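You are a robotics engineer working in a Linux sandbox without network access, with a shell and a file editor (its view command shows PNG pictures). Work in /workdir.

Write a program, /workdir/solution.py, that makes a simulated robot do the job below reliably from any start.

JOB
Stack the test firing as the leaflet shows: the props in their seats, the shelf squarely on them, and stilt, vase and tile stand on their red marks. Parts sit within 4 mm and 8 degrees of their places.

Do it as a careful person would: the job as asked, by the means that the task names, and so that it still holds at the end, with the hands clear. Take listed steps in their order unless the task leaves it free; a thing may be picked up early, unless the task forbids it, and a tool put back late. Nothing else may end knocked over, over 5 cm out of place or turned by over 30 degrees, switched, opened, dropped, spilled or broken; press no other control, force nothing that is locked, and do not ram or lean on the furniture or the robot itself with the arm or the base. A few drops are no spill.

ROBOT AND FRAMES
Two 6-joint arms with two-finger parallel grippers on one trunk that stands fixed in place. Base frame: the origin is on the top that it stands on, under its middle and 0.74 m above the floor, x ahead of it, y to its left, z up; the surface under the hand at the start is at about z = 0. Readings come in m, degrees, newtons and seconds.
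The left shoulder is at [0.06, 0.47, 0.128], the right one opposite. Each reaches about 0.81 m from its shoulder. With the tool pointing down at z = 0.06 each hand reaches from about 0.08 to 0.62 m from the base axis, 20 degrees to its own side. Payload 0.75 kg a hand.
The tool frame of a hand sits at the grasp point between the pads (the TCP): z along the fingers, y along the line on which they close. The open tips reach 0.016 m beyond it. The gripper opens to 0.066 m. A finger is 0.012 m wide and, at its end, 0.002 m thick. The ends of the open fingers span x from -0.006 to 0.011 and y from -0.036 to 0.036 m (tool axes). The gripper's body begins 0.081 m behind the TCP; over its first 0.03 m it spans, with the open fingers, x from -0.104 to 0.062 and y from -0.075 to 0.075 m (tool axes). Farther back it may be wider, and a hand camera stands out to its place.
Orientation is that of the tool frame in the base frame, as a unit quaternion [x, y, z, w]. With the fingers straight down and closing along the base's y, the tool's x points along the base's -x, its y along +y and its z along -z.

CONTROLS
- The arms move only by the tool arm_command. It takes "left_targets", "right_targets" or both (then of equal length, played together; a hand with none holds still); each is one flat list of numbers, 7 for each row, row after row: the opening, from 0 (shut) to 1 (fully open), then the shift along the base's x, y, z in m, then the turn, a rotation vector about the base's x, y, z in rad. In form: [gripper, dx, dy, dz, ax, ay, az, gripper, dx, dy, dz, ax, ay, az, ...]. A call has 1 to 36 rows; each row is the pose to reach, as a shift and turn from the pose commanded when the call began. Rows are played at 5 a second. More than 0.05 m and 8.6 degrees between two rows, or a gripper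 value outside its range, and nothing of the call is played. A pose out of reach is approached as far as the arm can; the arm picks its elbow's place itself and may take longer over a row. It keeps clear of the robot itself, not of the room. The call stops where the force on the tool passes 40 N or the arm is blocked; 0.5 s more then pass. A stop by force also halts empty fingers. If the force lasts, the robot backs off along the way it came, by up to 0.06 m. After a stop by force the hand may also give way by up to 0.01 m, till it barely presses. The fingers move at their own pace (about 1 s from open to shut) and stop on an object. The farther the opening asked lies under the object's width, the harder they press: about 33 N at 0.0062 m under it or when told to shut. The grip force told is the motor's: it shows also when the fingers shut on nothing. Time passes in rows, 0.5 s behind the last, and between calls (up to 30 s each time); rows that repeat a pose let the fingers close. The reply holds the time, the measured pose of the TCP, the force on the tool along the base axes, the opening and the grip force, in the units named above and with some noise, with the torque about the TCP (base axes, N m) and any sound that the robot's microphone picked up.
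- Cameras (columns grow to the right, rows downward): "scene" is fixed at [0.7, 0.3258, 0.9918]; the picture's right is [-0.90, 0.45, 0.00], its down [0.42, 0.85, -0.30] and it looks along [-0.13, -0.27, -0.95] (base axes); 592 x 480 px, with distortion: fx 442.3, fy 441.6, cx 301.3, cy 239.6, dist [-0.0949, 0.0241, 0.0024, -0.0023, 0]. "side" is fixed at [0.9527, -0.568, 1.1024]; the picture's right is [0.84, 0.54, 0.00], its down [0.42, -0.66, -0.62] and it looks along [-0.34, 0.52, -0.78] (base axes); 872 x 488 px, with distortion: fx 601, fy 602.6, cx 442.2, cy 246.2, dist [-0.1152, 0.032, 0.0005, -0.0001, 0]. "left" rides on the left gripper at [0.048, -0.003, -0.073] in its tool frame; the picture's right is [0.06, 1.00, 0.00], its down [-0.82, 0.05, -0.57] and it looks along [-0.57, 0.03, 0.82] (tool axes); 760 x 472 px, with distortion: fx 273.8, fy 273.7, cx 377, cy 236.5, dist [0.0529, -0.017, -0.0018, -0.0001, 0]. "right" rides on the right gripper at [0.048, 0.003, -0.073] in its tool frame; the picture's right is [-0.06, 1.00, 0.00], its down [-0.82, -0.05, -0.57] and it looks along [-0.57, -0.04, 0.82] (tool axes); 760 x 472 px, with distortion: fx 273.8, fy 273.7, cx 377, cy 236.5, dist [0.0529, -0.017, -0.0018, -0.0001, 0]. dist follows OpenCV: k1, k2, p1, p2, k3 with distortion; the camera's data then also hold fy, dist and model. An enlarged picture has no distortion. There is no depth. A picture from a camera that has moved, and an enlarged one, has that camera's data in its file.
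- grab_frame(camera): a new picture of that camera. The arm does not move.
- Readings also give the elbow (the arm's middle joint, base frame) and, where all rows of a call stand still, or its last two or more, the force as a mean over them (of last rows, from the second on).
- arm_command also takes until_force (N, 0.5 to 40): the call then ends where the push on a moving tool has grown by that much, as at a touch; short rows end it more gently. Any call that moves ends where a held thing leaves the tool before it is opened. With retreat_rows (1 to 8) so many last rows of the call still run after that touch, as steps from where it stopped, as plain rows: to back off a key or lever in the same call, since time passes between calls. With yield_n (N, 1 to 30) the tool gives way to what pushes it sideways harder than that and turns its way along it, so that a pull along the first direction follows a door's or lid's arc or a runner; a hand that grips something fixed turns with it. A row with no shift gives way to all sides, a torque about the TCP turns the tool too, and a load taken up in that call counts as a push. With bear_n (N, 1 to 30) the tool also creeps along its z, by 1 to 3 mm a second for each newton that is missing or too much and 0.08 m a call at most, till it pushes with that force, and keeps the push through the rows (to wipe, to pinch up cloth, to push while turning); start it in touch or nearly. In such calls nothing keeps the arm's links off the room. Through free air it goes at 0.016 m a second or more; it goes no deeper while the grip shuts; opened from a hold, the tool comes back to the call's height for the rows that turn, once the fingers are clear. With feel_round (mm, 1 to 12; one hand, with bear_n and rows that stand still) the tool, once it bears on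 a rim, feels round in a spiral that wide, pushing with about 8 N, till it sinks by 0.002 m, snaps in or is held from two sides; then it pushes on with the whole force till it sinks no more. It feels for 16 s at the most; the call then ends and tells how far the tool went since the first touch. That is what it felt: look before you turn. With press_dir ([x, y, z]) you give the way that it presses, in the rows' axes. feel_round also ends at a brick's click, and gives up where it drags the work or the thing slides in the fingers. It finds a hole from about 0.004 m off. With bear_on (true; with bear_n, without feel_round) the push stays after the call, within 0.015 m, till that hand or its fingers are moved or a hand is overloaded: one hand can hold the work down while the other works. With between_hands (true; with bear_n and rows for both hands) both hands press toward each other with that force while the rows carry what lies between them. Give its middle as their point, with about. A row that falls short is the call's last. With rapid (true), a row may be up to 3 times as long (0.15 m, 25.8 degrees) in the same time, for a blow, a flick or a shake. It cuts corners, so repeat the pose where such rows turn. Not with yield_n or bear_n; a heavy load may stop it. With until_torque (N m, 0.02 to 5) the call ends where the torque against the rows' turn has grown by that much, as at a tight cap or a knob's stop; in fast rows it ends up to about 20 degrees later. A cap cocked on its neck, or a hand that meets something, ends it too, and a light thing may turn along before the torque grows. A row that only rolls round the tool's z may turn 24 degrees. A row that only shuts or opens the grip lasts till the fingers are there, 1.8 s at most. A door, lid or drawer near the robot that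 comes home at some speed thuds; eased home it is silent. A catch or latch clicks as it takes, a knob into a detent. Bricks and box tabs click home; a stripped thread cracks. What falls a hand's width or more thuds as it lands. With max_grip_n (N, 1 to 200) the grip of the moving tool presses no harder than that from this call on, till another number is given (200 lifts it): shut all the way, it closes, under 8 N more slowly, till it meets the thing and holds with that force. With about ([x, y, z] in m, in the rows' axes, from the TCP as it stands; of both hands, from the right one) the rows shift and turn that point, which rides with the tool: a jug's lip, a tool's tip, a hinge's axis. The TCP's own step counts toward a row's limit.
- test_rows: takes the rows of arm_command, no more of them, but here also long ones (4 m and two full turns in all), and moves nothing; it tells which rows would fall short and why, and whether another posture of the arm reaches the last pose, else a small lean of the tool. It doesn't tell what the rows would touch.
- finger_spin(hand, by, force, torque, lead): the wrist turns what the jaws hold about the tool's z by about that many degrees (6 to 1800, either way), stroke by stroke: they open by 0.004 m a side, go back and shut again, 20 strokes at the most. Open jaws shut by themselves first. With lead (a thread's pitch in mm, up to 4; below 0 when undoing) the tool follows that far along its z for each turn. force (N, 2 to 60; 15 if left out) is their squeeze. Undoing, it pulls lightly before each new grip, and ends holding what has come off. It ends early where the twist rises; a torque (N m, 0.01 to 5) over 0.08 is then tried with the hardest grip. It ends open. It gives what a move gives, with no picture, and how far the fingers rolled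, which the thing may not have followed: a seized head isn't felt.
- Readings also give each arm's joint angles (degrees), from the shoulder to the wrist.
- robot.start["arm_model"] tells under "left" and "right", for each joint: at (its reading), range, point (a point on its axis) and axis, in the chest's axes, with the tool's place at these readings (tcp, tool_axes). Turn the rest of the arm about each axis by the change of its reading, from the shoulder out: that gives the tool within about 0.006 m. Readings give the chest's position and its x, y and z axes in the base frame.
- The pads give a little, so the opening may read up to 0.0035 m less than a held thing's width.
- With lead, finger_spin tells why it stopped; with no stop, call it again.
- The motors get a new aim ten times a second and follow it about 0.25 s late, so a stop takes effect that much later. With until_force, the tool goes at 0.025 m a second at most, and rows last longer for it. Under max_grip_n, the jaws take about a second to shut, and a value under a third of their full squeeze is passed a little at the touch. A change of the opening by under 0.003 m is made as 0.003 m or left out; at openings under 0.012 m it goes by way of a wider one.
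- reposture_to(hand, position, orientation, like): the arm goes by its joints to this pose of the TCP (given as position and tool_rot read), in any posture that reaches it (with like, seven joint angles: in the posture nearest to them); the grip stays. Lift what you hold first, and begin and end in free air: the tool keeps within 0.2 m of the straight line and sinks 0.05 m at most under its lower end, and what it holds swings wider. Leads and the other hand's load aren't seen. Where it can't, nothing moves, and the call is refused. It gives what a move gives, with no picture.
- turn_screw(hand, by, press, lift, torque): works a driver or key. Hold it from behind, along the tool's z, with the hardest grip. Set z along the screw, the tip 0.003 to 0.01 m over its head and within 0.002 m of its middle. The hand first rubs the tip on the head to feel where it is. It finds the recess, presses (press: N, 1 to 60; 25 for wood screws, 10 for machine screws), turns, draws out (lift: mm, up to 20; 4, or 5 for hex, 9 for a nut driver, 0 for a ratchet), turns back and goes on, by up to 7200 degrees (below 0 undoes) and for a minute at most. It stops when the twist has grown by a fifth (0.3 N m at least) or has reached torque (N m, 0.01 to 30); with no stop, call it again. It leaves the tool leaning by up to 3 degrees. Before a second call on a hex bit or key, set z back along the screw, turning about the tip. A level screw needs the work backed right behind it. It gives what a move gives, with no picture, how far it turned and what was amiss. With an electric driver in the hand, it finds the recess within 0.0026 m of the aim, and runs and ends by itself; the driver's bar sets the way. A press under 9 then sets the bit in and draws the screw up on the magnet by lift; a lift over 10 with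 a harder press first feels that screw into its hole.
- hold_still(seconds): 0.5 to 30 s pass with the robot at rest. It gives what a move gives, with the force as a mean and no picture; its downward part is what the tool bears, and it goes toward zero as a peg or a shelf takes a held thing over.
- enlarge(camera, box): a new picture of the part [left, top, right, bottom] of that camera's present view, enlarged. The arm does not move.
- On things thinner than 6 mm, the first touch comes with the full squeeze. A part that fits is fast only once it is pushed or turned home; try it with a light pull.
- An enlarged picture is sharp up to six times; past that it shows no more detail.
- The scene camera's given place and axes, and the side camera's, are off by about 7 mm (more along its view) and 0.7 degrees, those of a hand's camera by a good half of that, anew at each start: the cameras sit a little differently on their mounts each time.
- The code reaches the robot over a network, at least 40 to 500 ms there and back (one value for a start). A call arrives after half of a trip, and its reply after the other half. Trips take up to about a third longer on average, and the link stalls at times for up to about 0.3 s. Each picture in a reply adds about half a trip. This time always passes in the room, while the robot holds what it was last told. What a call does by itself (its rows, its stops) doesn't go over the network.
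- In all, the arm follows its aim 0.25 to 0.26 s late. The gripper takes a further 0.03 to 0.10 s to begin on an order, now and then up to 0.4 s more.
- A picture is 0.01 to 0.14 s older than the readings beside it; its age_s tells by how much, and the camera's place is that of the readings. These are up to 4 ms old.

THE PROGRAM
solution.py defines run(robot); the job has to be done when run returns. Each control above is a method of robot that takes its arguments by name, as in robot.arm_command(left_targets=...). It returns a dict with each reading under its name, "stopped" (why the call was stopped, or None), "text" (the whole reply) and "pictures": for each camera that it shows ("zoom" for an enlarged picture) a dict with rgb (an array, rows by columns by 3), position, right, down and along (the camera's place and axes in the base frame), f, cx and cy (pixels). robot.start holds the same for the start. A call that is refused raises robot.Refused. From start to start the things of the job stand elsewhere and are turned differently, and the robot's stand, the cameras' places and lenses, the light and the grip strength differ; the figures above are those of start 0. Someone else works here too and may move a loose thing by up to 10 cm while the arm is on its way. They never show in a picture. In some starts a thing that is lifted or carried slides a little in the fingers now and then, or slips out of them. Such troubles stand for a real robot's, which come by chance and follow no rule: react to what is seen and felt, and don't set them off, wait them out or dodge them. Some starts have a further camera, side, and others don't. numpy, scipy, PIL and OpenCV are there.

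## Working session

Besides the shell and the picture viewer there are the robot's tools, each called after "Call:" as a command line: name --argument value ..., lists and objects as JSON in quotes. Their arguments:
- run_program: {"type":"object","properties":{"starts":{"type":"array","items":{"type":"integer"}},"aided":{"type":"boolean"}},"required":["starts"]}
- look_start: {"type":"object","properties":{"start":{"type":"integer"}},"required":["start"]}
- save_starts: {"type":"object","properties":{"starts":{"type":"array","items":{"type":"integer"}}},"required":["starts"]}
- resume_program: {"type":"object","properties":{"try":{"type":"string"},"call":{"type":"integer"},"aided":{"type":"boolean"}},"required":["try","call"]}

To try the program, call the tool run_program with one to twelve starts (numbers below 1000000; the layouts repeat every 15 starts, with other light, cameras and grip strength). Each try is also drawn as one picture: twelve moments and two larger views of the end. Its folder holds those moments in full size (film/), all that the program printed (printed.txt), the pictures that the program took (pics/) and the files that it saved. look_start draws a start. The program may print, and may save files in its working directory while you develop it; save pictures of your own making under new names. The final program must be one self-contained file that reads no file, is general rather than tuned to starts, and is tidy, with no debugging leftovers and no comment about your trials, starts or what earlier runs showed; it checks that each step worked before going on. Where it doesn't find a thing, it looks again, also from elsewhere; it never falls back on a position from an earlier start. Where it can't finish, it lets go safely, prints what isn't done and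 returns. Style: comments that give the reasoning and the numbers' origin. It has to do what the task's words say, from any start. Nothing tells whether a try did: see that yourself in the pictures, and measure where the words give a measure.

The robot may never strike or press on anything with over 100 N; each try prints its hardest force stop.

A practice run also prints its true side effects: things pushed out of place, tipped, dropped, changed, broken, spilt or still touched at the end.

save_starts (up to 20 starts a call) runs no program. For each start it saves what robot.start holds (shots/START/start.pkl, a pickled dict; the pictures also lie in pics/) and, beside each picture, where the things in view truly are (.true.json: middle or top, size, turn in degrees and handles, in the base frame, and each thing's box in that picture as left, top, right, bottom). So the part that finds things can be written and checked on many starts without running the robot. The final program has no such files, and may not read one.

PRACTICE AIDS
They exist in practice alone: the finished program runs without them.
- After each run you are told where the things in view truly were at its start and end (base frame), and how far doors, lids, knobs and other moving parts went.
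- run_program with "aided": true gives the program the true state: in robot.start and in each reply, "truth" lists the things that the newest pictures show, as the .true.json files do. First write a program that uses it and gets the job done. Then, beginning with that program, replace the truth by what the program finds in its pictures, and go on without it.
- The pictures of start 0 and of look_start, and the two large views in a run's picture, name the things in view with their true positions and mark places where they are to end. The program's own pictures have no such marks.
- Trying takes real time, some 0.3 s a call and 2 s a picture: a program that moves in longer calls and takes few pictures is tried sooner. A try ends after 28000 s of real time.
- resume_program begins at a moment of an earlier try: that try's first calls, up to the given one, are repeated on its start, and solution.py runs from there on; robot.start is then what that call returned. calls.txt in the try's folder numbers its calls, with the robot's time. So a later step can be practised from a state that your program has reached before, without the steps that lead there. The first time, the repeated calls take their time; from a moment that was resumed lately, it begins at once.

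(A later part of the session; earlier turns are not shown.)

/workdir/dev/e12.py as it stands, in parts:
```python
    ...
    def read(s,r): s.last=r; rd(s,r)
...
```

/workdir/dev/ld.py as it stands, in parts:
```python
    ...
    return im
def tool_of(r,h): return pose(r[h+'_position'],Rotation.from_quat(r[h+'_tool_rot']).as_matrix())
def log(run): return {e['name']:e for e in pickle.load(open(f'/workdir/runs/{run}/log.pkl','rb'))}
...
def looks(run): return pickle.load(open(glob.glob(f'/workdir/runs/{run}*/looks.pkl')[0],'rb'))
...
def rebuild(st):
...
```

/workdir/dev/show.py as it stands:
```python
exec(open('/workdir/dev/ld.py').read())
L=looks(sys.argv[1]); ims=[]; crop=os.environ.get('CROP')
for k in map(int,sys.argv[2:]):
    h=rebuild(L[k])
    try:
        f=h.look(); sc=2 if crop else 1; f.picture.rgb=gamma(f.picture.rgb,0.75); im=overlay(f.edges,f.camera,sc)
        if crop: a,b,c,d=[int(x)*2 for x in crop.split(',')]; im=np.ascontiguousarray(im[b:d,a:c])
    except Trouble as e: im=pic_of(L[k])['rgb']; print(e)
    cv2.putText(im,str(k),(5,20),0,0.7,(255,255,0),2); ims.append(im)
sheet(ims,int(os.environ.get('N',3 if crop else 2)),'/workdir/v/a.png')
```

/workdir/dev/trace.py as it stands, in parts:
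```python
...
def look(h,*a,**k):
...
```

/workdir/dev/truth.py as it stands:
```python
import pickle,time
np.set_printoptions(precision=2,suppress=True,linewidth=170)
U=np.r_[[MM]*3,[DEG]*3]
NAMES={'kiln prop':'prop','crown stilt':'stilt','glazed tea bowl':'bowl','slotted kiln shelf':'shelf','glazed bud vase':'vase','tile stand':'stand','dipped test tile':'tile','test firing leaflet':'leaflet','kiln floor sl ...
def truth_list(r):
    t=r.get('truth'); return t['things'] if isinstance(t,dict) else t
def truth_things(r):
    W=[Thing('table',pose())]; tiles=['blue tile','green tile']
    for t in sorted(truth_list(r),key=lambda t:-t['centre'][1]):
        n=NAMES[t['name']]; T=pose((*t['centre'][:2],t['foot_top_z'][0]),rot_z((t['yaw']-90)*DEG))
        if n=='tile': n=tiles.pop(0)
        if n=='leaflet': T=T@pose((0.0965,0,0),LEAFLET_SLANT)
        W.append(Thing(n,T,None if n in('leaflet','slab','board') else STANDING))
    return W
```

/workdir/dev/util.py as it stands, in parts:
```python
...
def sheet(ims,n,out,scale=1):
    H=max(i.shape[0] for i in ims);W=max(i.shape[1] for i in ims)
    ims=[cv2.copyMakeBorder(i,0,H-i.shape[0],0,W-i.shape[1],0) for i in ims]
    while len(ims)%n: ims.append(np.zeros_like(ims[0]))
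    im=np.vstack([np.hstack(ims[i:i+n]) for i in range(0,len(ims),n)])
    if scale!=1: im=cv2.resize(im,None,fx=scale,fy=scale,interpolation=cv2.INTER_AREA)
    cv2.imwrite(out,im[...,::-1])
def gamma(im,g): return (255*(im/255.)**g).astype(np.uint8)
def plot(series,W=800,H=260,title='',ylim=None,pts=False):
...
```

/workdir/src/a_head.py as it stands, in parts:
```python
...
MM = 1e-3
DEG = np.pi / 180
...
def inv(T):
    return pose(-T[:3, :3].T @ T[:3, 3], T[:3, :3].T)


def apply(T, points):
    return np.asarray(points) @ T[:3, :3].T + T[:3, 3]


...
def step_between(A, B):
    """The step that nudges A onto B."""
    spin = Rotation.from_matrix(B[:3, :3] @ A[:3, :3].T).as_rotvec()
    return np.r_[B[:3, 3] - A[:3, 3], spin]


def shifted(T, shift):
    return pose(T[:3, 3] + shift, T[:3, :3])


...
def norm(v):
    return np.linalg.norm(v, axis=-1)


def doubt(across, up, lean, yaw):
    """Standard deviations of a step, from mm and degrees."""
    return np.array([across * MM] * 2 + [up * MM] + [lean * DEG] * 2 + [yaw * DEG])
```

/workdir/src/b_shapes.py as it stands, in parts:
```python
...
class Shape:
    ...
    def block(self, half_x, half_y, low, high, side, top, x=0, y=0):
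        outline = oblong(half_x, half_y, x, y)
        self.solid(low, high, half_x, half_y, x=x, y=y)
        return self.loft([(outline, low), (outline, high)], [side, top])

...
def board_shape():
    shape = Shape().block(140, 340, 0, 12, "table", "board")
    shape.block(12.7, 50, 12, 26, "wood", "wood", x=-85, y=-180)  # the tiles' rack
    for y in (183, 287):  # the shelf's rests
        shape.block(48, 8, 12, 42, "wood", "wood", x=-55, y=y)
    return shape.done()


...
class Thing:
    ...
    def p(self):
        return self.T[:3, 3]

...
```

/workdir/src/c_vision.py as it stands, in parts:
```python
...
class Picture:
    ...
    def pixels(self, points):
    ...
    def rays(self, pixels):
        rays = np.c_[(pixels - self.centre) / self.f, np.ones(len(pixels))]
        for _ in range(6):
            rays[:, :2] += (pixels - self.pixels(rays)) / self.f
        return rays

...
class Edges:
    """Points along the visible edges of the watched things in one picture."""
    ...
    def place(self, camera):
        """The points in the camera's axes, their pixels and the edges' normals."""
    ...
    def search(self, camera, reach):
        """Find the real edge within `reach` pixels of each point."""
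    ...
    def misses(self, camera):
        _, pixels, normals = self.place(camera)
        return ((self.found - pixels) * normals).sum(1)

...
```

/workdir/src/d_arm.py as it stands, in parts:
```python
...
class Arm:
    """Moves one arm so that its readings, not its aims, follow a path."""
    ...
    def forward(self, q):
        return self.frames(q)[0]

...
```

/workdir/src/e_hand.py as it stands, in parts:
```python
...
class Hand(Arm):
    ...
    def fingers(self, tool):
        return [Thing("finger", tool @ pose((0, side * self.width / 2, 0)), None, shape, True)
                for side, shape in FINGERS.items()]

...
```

View /workdir/v/a.png

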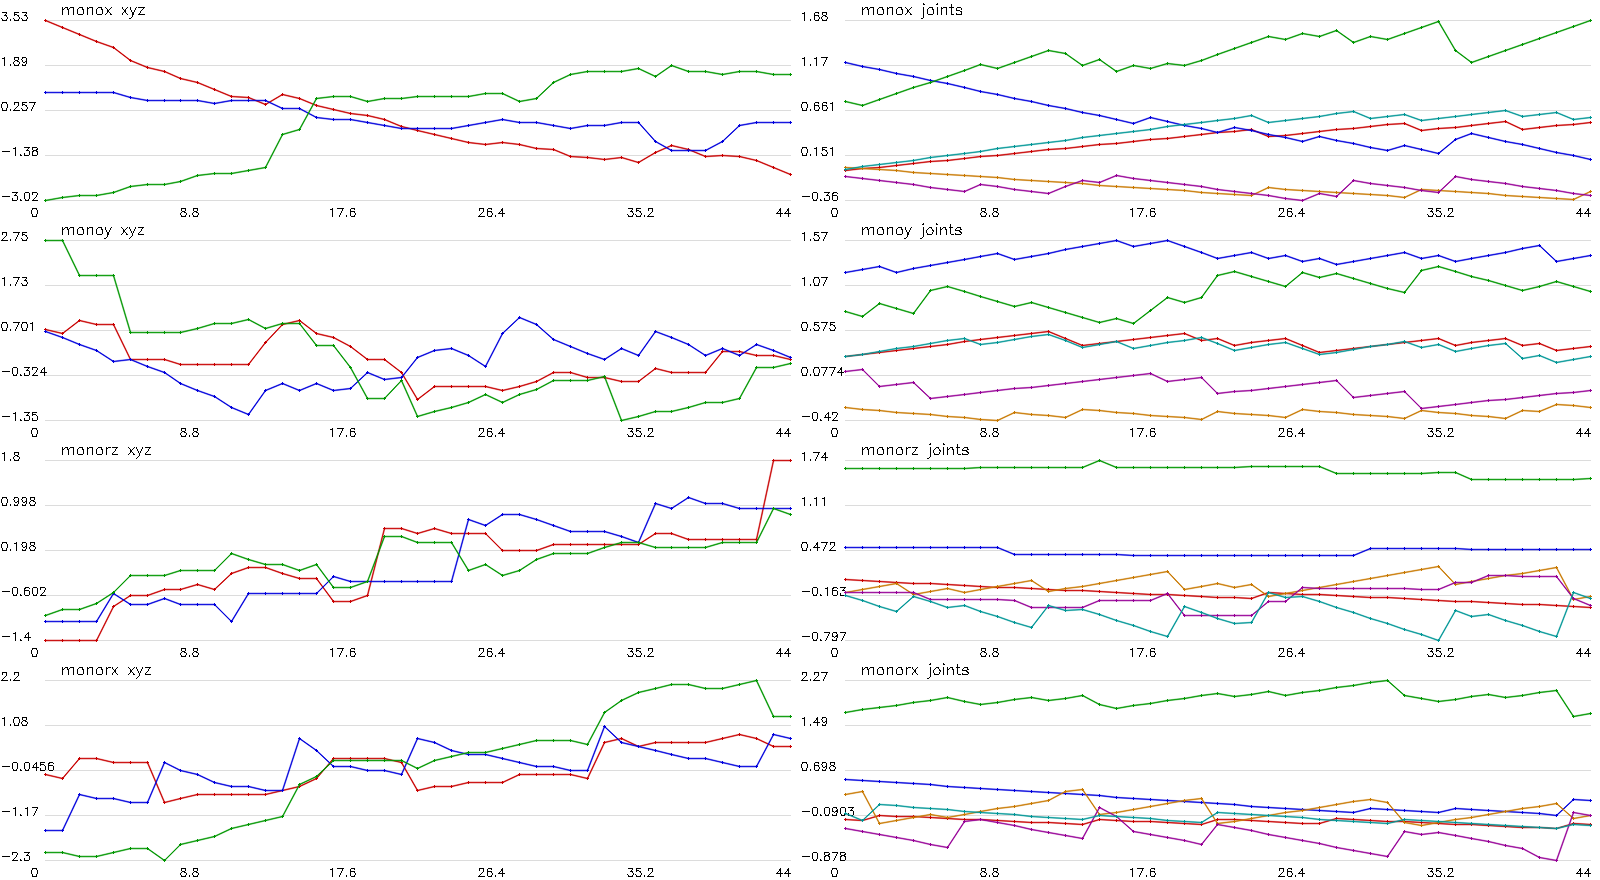

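```bash
cd /workdir; cat > /tmp/x.py <<'E'
exec(open('/workdir/dev/ld.py').read())
class R: start=_start
a=Arm(R,'left')
L=pickle.load(open('/workdir/runs/024_start0/log.pkl','rb'))
for t in ('y-1','z1'):
    S=[l for l in L if l['tag']==t][1:]
    c=np.array([np.r_[step_between(a.forward(l['c']),a.forward(l['q']))/U,(l['jr']-l['c'])/DEG,l['t']%0.1] for l in S]); c[:,:12]-=c[:,:12].mean(0)
    print(t); print(c[np.argsort(c[:,8])])
L=pickle.load(open('/workdir/runs/023_start0/log.pkl','rb'))
S=[l for l in L if l['tag']=='on1'][1:]
c=np.array([np.r_[step_between(a.forward(l['c']),a.forward(l['q']))/U,(l['jr']-l['c'])/DEG] for l in S]); c-=c.mean(0); print(c)
E
python /tmp/x.py
```

```text
y-1
[[ 0.64 -1.13 -0.3  -0.01  0.01  0.05  0.03  0.32 -0.46 -0.01  0.11  0.04  0.1 ]
 [ 1.34 -0.73 -0.9  -0.01  0.01  0.05 -0.07  0.32 -0.36 -0.01  0.01 -0.06  0.1 ]
 [-0.06 -1.03  0.4   0.01 -0.03 -0.09  0.13  0.12 -0.36 -0.01  0.21  0.04  0.  ]
 [ 0.24 -0.73  0.7  -0.01  0.01  0.05  0.03  0.12 -0.26 -0.01  0.21  0.04  0.1 ]
 [-0.36 -0.83  0.5  -0.01  0.01  0.05  0.13  0.02 -0.16 -0.01  0.11  0.14  0.1 ]
 [ 1.74  0.87  0.2  -0.01  0.01  0.05 -0.17  0.12 -0.16  0.09  0.11 -0.16  0.1 ]
 [-0.76 -1.33 -0.4   0.01 -0.03 -0.09  0.13  0.02 -0.06 -0.11  0.01  0.24  0.1 ]
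 [ 0.44  0.57  0.5  -0.01  0.01  0.05 -0.07  0.02 -0.06  0.09  0.11 -0.16  0.  ]
 [ 0.74  1.17  1.3   0.02  0.   -0.05 -0.17 -0.18 -0.06  0.09  0.11 -0.16  0.1 ]
 [ 0.14  0.17  0.1  -0.01  0.01  0.05 -0.07  0.02  0.04 -0.01  0.01  0.04  0.1 ]
 [ 0.94  1.57 -0.9  -0.01  0.01  0.05 -0.17  0.02  0.24  0.09 -0.19 -0.26  0.1 ]
 [-1.76 -1.23 -0.9   0.01 -0.03 -0.09  0.23 -0.08  0.24 -0.11 -0.19  0.24  0.1 ]
 [-0.06  1.37  0.1  -0.01  0.01  0.05 -0.07 -0.18  0.34  0.09 -0.09 -0.16  0.1 ]
 [-1.66  0.07  0.4   0.01 -0.03 -0.09  0.13 -0.28  0.34 -0.11 -0.09  0.14  0.1 ]
 [-1.56  1.17 -0.8   0.01 -0.03 -0.09  0.03 -0.38  0.74 -0.01 -0.39  0.04  0.1 ]]
z1
[[ 0.72 -0.71  3.37 -0.18 -0.07  0.06  0.    0.02 -0.61  0.09  0.4  -0.05  0.1 ]
 [ 0.52 -0.21  2.67 -0.05 -0.15 -0.05  0.    0.02 -0.51 -0.01  0.3   0.05  0.1 ]
 [ 0.82 -0.81  2.77 -0.2  -0.22 -0.07  0.    0.02 -0.51 -0.01  0.3   0.05  0.1 ]
 [ 0.32 -0.31  1.37 -0.07 -0.11  0.09  0.    0.02 -0.21 -0.01  0.1  -0.05  0.1 ]
 [ 0.22 -0.31  0.77 -0.07 -0.11  0.09  0.    0.02 -0.11 -0.01  0.    0.05  0.1 ]
 [-0.08  0.09  1.37 -0.01 -0.02 -0.02  0.   -0.08 -0.11 -0.01  0.2   0.05  0.1 ]
 [ 0.22 -0.21  0.77 -0.01 -0.02 -0.02  0.    0.02 -0.11 -0.01  0.1   0.05  0.1 ]
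 [ 0.32 -0.11 -0.53 -0.04 -0.01  0.08  0.    0.02 -0.01  0.09  0.   -0.05  0.  ]
 [ 0.22 -0.01 -0.83  0.03  0.08 -0.04  0.    0.02  0.09 -0.01 -0.1  -0.05  0.1 ]
 [ 0.12 -0.01 -0.13 -0.01 -0.02 -0.02  0.   -0.08  0.09 -0.01 -0.1   0.05  0.1 ]
 [-0.78  0.69 -1.43  0.17  0.15 -0.02  0.   -0.08  0.29 -0.01  0.    0.05  0.1 ]
 [-0.38  0.19 -1.93  0.03  0.08 -0.04  0.    0.02  0.29 -0.01 -0.3  -0.05  0.  ]
 [-0.28  0.29 -2.33  0.03  0.08 -0.04  0.    0.02  0.39 -0.01 -0.3  -0.05  0.1 ]
 [-0.78  0.49 -2.03  0.17  0.15 -0.02  0.    0.02  0.39 -0.01 -0.2  -0.05  0.1 ]
 [-1.18  0.89 -3.93  0.18  0.18  0.02  0.    0.02  0.69 -0.01 -0.4  -0.05  0.1 ]]
[[ 0.54  0.33 -0.19  0.16  0.13 -0.09 -0.11  0.15 -0.19  0.1   0.22 -0.17]
 [ 0.04 -0.07  0.01  0.01  0.07 -0.1  -0.01  0.05 -0.09  0.1   0.12 -0.07]
 [-0.16  0.73  0.51  0.03 -0.2  -0.09 -0.01 -0.25  0.31 -0.1  -0.18 -0.17]
 [-0.16 -0.57  0.41 -0.13  0.   -0.12 -0.01 -0.05  0.01  0.1   0.02 -0.17]
 [-0.96 -0.67 -0.19 -0.15  0.13  0.08  0.09 -0.05  0.21  0.1  -0.18  0.13]
 [ 0.74  0.13  0.01  0.03 -0.2  -0.09 -0.01  0.05  0.01 -0.1  -0.18 -0.07]
 [-0.06  0.93 -0.79  0.09  0.04  0.03 -0.01 -0.15  0.31 -0.1  -0.18  0.03]
 [ 0.14  0.53 -0.49 -0.03  0.12  0.14 -0.11  0.05  0.01  0.2   0.02 -0.07]
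 [-0.96 -0.57  2.01 -0.08 -0.01  0.12  0.09 -0.15 -0.19  0.    0.32  0.23]
 [-0.26  0.33  1.21  0.05 -0.06  0.04  0.09 -0.15  0.01 -0.3   0.12  0.33]
 [ 1.04  0.33 -0.39 -0.08 -0.01  0.12 -0.11  0.15 -0.09  0.1   0.02 -0.07]
 [-0.76  0.23 -1.29 -0.01  0.08  0.   -0.01 -0.05  0.21  0.   -0.08  0.03]
 [ 0.34 -0.47 -0.29  0.05 -0.06  0.04  0.09  0.15 -0.19 -0.1   0.02  0.13]
 [ 0.74 -0.97  0.41 -0.15  0.13  0.08 -0.01  0.25 -0.49  0.2   0.22 -0.07]
 [-0.26 -0.17 -0.89  0.2  -0.15 -0.17  0.09  0.05  0.21 -0.2  -0.28 -0.07]]
```

```bash
cd /workdir; cat > /tmp/x.py <<'E'
exec(open('/workdir/dev/ld.py').read())
class R: start=_start
a=Arm(R,'left'); ims=[]
for run,tags in (('024',('y-1','y1')),('023',('on1','on-1')),('021',('near_b1','near_b-1'))):
  L=pickle.load(open(f'/workdir/runs/{run}_start0/log.pkl','rb'))
  for t in tags:
    I=[i for i,l in enumerate(L) if l['tag']==t][1:]
    C=lambda l: l['c'] if np.ndim(l['c'])==1 else l['c'][-1]
    d=np.array([step_between(a.forward(L[i-1]['q']),a.forward(L[i]['q'])) for i in I])/U
    w=np.array([step_between(a.forward(L[i-1]['q']),a.forward(C(L[i]))) for i in I])/U
    ims.append(plot([(w[:,j]-w[:,j].mean(),d[:,j]-d[:,j].mean()) for j in range(3)],W=520,title=t+' moved vs asked',pts=True,H=300))
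sheet(ims,3,'/workdir/v/a.png')
E
python /tmp/x.py
```

```text
(no output)
```

View /workdir/v/a.png

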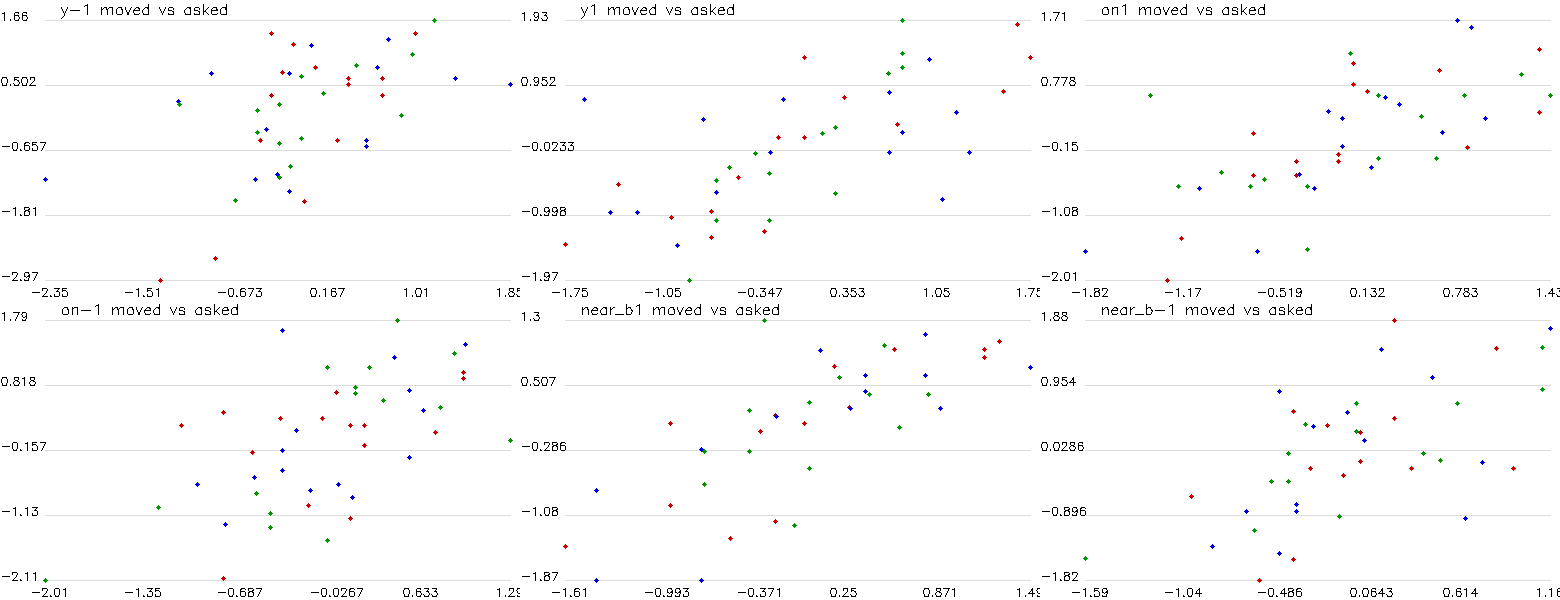

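```bash
cd /workdir; grep -n "CARRY\| PUT" runs/019_start0/trace.txt; awk '/CARRY shelf/,/CARRY vase/' runs/019_start0/trace.txt | grep look | cut -c1-60 | head -40; ls runs/019_start0 runs/019_start0/pics | head -30
```

```text
11:CARRY stilt left cost 2.9 tilt 0 w 42 call 16 t 50
34: PUT call 38
57:CARRY bowl left cost 0.0 tilt -10 w 57 call 61 t 116
73: PUT call 77
95:CARRY prop left cost 1.4 tilt 50 w 25 call 99 t 175
113: PUT call 117
157:CARRY prop right cost 0.5 tilt 30 w 25 call 161 t 259
172: PUT call 176
221:CARRY prop right cost 0.5 tilt 30 w 25 call 224 t 348
233: PUT call 235
254:CARRY shelf left cost 0.0 tilt -10 w 24 call 255 t 394
273: PUT call 275
329:CARRY vase right cost 1.2 tilt 50 w 53 call 330 t 494
352: PUT call 354
 look#113 t417 l sh 0.98 corr [0.37 0.53 0.51 0.24 -0.08 0.0
 look#114 t419 l sh 0.93 corr [-0.05 -0.18 -0.19 0. -0. 0.05
 look#115 t422 l sh 0.97 corr [0.18 0.48 0.22 -0.03 -0.1 0.1
 look#116 t424 l sh 0.99 corr [-0. 0.09 -0.04 -0.05 0.07 0.0
 look#117 t426 l sh 1.00 corr [-0.12 0.19 -0.05 -0. 0.05 -0.
 look#118 t428 l sh 0.96 corr [0.18 0.02 0.03 -0.02 -0.05 0.
 look#119 t430 l sh 0.99 corr [-0.21 -0.01 -0.09 0.01 0.03 -
 look#120 t432 l sh 0.99 corr [0.19 0.38 0.25 0. -0.02 0.08]
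 look#121 t439 l sh 0.92 corr [-0.92 0.48 1.66 0.16 -0.06 -0
 look#122 t441 l sh 0.93 corr [0.14 0.39 -0.1 0.06 0.01 0.06
 look#123 t443 l sh 0.89 corr [-0.12 0.1 0.07 0.05 0.02 0.01
 look#124 t445 l sh 0.90 corr [0.02 0.05 -0.18 0.02 0.01 0.0
 look#125 t447 l sh 0.90 corr [0.02 0.05 -0.13 0.04 -0.01 -0
 look#126 t449 l sh 0.90 corr [-0.08 -0. 0.08 0.01 0.01 -0.0
 look#127 t451 l sh 0.91 corr [-0. -0.01 -0.14 0.02 0.01 -0.
 look#128 t453 l sh 0.91 corr [0.04 0.52 0.02 0.1 0.01 0.02]
 look#129 t455 l sh 0.90 corr [-0. -0.26 -0.02 -0.04 -0.01 0
 look#130 t457 l sh 0.92 corr [-0.09 -0.19 0.05 -0.02 -0.01 
 look#131 t459 l sh 0.91 corr [-0.01 -0.01 -0.06 0. 0.01 0.0
 look#132 t460 l sh 0.91 corr [0.05 -0.01 0.06 -0.01 -0.01 0
 look#133 t464 l sh 0.91 corr [-0.2 -0.47 -0.16 -0.06 0.02 -
 look#134 t466 l sh 0.91 corr [0. 0.36 0.02 0.07 0.02 0.01] 
 look#135 t468 l sh 0.91 corr [0.13 0.05 -0.04 0. -0. 0.03] 
 look#136 t470 l sh 0.92 corr [-0.06 0.05 -0.04 0.03 0.01 -0
 look#137 t472 l sh 0.89 corr [0.1 -0.19 0.15 -0.05 -0.02 0.
 look#138 t474 l sh 0.91 corr [-0. 0.16 0.26 0.03 -0.01 -0.0
 look#139 t476 l sh 0.91 corr [-0.06 -0.09 0.02 -0.01 0.01 0
 look#140 t479 l sh 0.91 corr [-0.14 -0.07 -0.12 0.02 0.02 -
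 look#141 t481 l sh 0.91 corr [-0.01 0.08 -0.11 0.03 0.01 0.
 look#142 t483 l sh 0.91 corr [0.03 -0.09 0.1 -0.03 0. 0.02]
 look#143 t485 l sh 0.92 corr [-0.09 -0. -0.01 0.03 0. -0.02
 look#144 t487 l sh 0.91 corr [-0.14 -0.1 0.12 -0.01 -0. -0.
 look#145 t489 l sh 0.91 corr [0.25 0.23 0.02 0.01 -0.02 0.0
 look#146 t494 l sh 0.81 corr [1.21 -0.7 0.46 0.15 -0.54 -0.
runs/019_start0:
calls.txt
film
film.png
looks.pkl
pics
printed.txt
solution.py
trace.txt

runs/019_start0/pics:
000_left.json
000_left.png
000_right.json
000_right.png
000_scene.json
000_scene.png
000_side.json
000_side.png
004_zoom.json
004_zoom.png
008_zoom.json
008_zoom.png
011_left.json
011_left.png
013_left.json
013_left.png
018_right.json
018_right.png
020_right.json
```

```bash
cd /workdir; python dev/show.py 019 113 120 121 146
```

```text
(no output)
```

View /workdir/v/a.png

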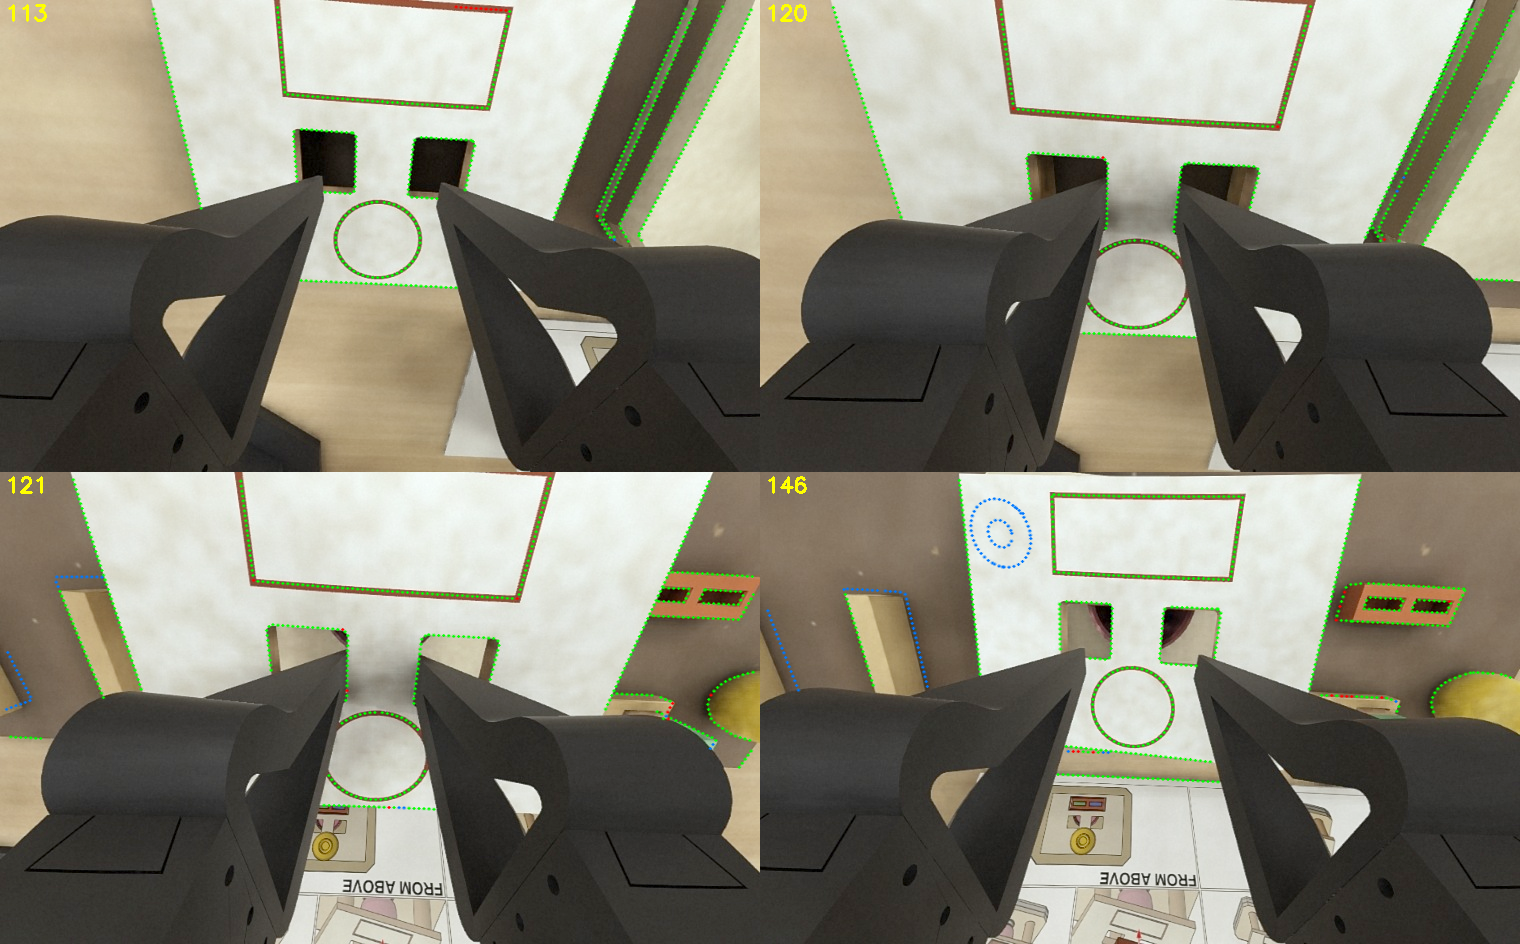

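View /workdir/runs/019_start0/film.png

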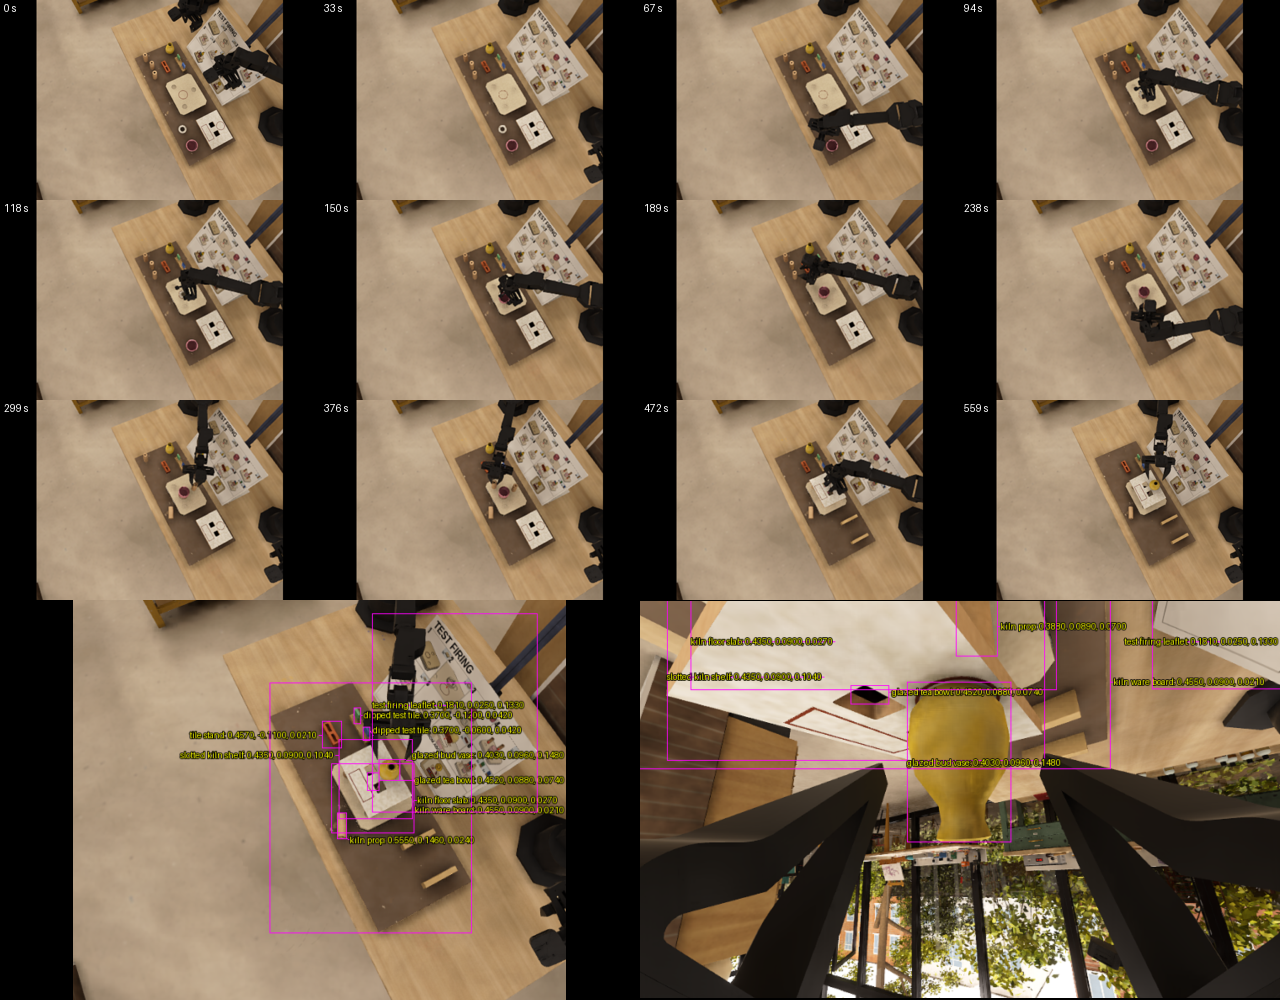

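```bash
cd /workdir; cat > dev/t18.py <<'E'
exec(open('/workdir/dev/ld.py').read())
L=looks('019'); ims=[]
def back(f,px,z):
    r=f.camera[:3,:3]@f.picture.rays(np.array([px],float))[0]; c=f.camera[:3,3]; return (c+r*(z-c[2])/r[2]-(.455,.09,0))/MM
for k in (121,146,147,160):
    h=rebuild(L[k]); f=h.look()
    # top-down rectified view at z=42 and z=12
    for z in (0.042,0.012):
        xs=np.arange(-120,20,0.4); ys=np.arange(160,320,0.4); X,Y=np.meshgrid(xs,ys)
        P=np.stack([X*MM+.455,Y*MM+.09,np.full(X.shape,z)],-1); px=f.picture.pixels(apply(inv(f.camera),P)).astype(np.float32)
        im=cv2.remap(gamma(f.picture.rgb,0.8),px,None,cv2.INTER_CUBIC)
        for x in range(-120,20,20): cv2.line(im,(int((x+120)/.4),0),(int((x+120)/.4),8),(255,0,0)); cv2.putText(im,str(x),(int((x+120)/.4),20),0,0.35,(255,0,0))
        for y in range(160,320,20): cv2.line(im,(0,int((y-160)/.4)),(8,int((y-160)/.4)),(255,0,0)); cv2.putText(im,str(y),(10,int((y-160)/.4)+4),0,0.35,(255,0,0))
        ims.append(im)
sheet(ims,4,'/workdir/v/a.png')
E
python dev/t18.py; ls runs/019_start0/film
```

```text
00_0s.png
01_33s.png
02_67s.png
03_94s.png
04_118s.png
05_150s.png
06_189s.png
07_238s.png
08_299s.png
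09_376s.png
10_472s.png
11_559s.png
```

View /workdir/v/a.png

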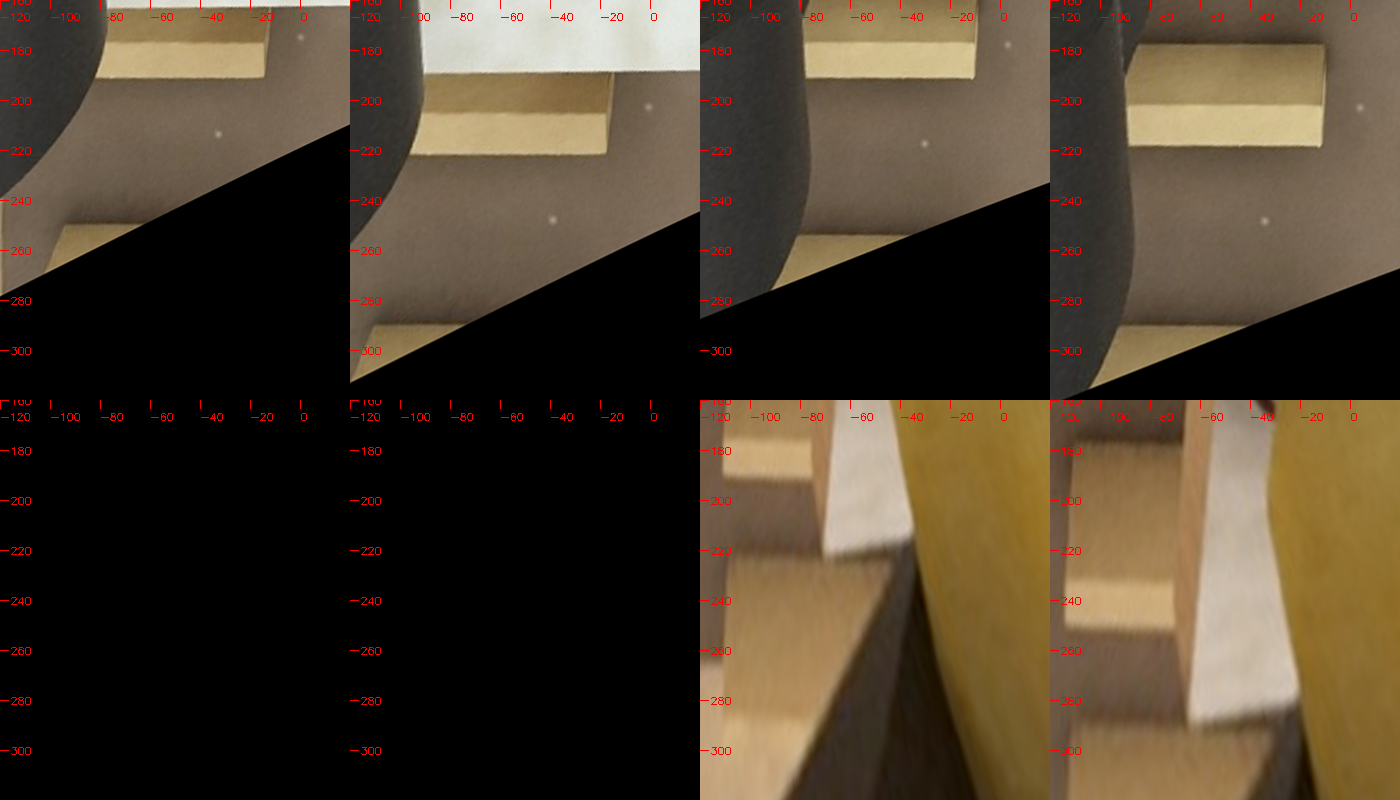

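```bash
cd /workdir; python - <<'E'
s=open('src/b_shapes.py').read()
s=s.replace('''    for y in (183, 287):  # the shelf's rests
        shape.block(48, 8, 12, 42, "wood", "wood", x=-55, y=y)''','''    for y in (184, 296):  # the shelf's rests
        shape.block(50, 7, 12, 42, "wood", "wood", x=-60, y=y)''')
open('src/b_shapes.py','w').write(s)
E
cat > dev/t19.py <<'E'
# signed misses per model edge, with all things at their true places
exec(open('/workdir/dev/ld.py').read())
L=looks(sys.argv[1]); name=sys.argv[2]; acc=collections.defaultdict(list)
for k in eval(sys.argv[3]):
    st=L[k]; h=rebuild(st)
    try: f=h.look()
    except Trouble: continue
    W=h.bench.things
    for t in W:
        ts=[x for x in st['truth'] if NAMES[x['name']]==t.name.split()[-1]]
        if ts and not t.rides and t.name not in('leaflet','board'):
            x=min(ts,key=lambda x:norm(x['centre']-t.middle))
            if norm(x['centre']-t.middle)<0.004: t.T=shifted(t.T,(x['centre']-t.middle)*(1,1,0)); t.doubt=doubt(.3,.05,.05,.5) if t.doubt is not None else None
    things=W+h.fingers(h.tool); trusted=[t for t in h.bench.watched if t.name not in(name,'leaflet')]
    g=Fit(f.picture,f.camera,np.diag(doubt(3,3,1,1)**2),things,trusted,NEAR)
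    if np.sqrt(np.diag(g.camera_cov))[:3].max()>1.0*MM: continue
    tw=list(g.seen.values()); B=[t for t in tw if t.name==name]
    e=Edges(f.picture,g.camera,tw,B); e.search(g.camera,6); m=e.misses(g.camera); pts,px,n=e.place(g.camera)
    pull=np.c_[n,-(n*pts[:,:2]).sum(1)/pts[:,2]]*f.picture.f[0]/pts[:,2:]@g.camera[:3,:3].T
    for i in np.flatnonzero(e.weight>0.4):
        ax=np.abs(e.along[i]).argmax(); key=tuple('*' if j==ax else round(e.local[i,j]/MM,1) for j in range(3))
        acc[key].append((*(pull[i]*MM),m[i]))
for key,v in sorted(acc.items(),key=str):
    v=np.array(v)
    if len(v)<25: continue
    j=[j for j in range(2) if key[j]!='*']
    j=j[np.argmax([np.abs(v[:,i]).mean() for i in j])]; ok=np.abs(v[:,j])>0.3
    if ok.sum()>10: print(key,len(v),'xy'[j],'off %.2f'%np.median(v[ok,3]/v[ok,j]),'px %.2f'%np.median(np.abs(v[:,3])))
E
python dev/t19.py 019 board "range(0,163,2)"
```

```text
('*', np.float64(-230.0), np.float64(12.0)) 43 y off 1.01 px 1.62
('*', np.float64(-340.0), np.float64(12.0)) 670 y off 1.16 px 1.87
('*', np.float64(177.0), np.float64(12.0)) 254 y off -2.68 px 1.36
('*', np.float64(191.0), np.float64(42.0)) 47 y off 0.58 px 0.55
('*', np.float64(289.0), np.float64(12.0)) 42 y off 4.00 px 1.31
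('*', np.float64(340.0), np.float64(12.0)) 207 y off -1.15 px 0.77
(np.float64(-110.0), np.float64(177.0), '*') 47 x off -0.71 px 0.93
(np.float64(-140.0), '*', np.float64(12.0)) 1188 x off 0.60 px 0.95
(np.float64(-72.3), '*', np.float64(12.0)) 289 x off -0.19 px 0.26
(np.float64(-72.3), '*', np.float64(26.0)) 94 x off -0.13 px 0.33
(np.float64(-97.7), '*', np.float64(26.0)) 44 x off 0.10 px 0.23
(np.float64(140.0), '*', np.float64(12.0)) 2340 x off -1.18 px 1.34
```

```bash
cd /workdir; python - <<'E'
s=open('src/b_shapes.py').read()
s=s.replace('block(140, 340, 0, 12, "table", "board")','block(139.1, 338.9, 0, 12, "table", "board")').replace('shape.block(12.7, 50, 12, 26','shape.block(12.6, 49.5, 12, 26')
open('src/b_shapes.py','w').write(s)
E
cat > /tmp/x.py <<'E'
exec(open('/workdir/dev/ld.py').read())
ims=[]
for s in range(15):
    l=log(('010' if s in(7,4,6) else '011')+f'_start{s}')
    e=l['scene']; p=e['pictures']['scene'] if 'pictures' in e else e
    if s==0: print(l.keys(),e.keys(),[ (k,v['pictures']['zoom']['rgb'].shape) for k,v in l.items() if 'pictures' in v and 'zoom' in v['pictures']])
    im=p['rgb'].copy(); cv2.putText(im,str(s),(5,25),0,1,(255,255,0),2); ims.append(im); print(s,p['position'],round(p['f']),p['rgb'].shape,'side' in l)
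sheet(ims,4,'/workdir/v/a.png',0.68)
E
python /tmp/x.py
```

```text
dict_keys(['scene', 'side', 'side_leaf', 'scene_leaf', 'scene_r', 'scene_l', 'scene_m', 'left_1', 'left_1_z', 'right_1', 'right_1_z', 'left_0.5', 'left_0.5_z', 'right_0.5', 'right_0.5_z', 'left_0.1', 'left_0.1_z', 'right_0.1', 'right_0.1_z']) dict_keys(['name', 'pic', 'r']) []Traceback (most recent call last):
  File "/tmp/x.py", line 7, in <module>
    im=p['rgb'].copy(); cv2.putText(im,str(s),(5,25),0,1,(255,255,0),2); ims.append(im); print(s,p['position'],round(p['f']),p['rgb'].shape,'side' in l)
       ~^^^^^^^
KeyError: 'rgb'
```

View /workdir/v/a.png

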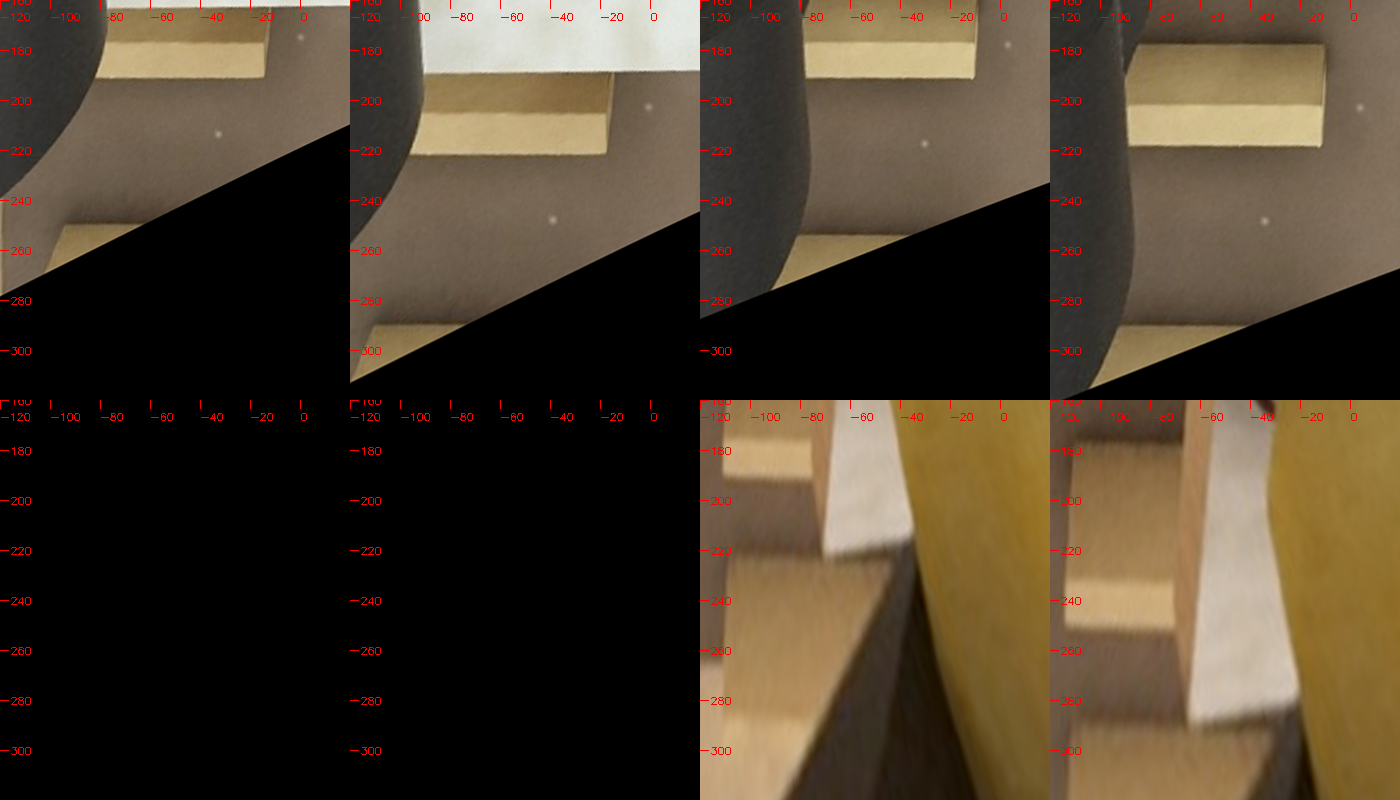

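```bash
cd /workdir; cat > /tmp/x.py <<'E'
exec(open('/workdir/dev/ld.py').read())
ims=[]
for s in range(15):
    l=log(('010' if s in(7,4,6) else '011')+f'_start{s}')
    p=l['scene']['pic']
    if s==0: print([(k,v['pic']['rgb'].shape,round(v['pic']['f'])) for k,v in l.items()][:7])
    im=p['rgb'].copy(); cv2.putText(im,str(s),(5,25),0,1,(255,255,0),2); ims.append(im); print(s,p['position'],round(p['f']),p['rgb'].shape,'side' in l)
sheet(ims,4,'/workdir/v/a.png',0.68)
E
python /tmp/x.py
```

```text
[('scene', (480, 592, 3), 442), ('side', (488, 872, 3), 601), ('side_leaf', (487, 872, 3), 1093), ('scene_leaf', (483, 592, 3), 1371), ('scene_r', (483, 592, 3), 1302), ('scene_l', (483, 592, 3), 1296), ('scene_m', (483, 592, 3), 1313)]
0 [0.7  0.33 0.99] 442 (480, 592, 3) True
1 [0.69 0.12 1.03] 422 (480, 592, 3) True
2 [0.7  0.22 1.01] 392 (480, 592, 3) True
3 [0.7  0.28 1.01] 409 (480, 592, 3) True
4 [0.45 0.07 1.04] 517 (480, 592, 3) True
5 [0.71 0.28 1.01] 446 (480, 592, 3) True
6 [0.71 0.27 1.02] 425 (480, 592, 3) True
7 [0.78 0.02 1.  ] 492 (480, 592, 3) True
8 [ 0.68 -0.05  1.02] 396 (480, 592, 3) True
9 [0.69 0.1  1.04] 433 (480, 592, 3) True
10 [0.75 0.04 1.01] 437 (480, 592, 3) True
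11 [0.84 0.28 1.33] 582 (480, 592, 3) True
12 [0.71 0.12 1.04] 432 (480, 592, 3) True
13 [0.71 0.17 1.01] 396 (480, 592, 3) True
14 [0.69 0.26 1.01] 406 (480, 592, 3) True
```

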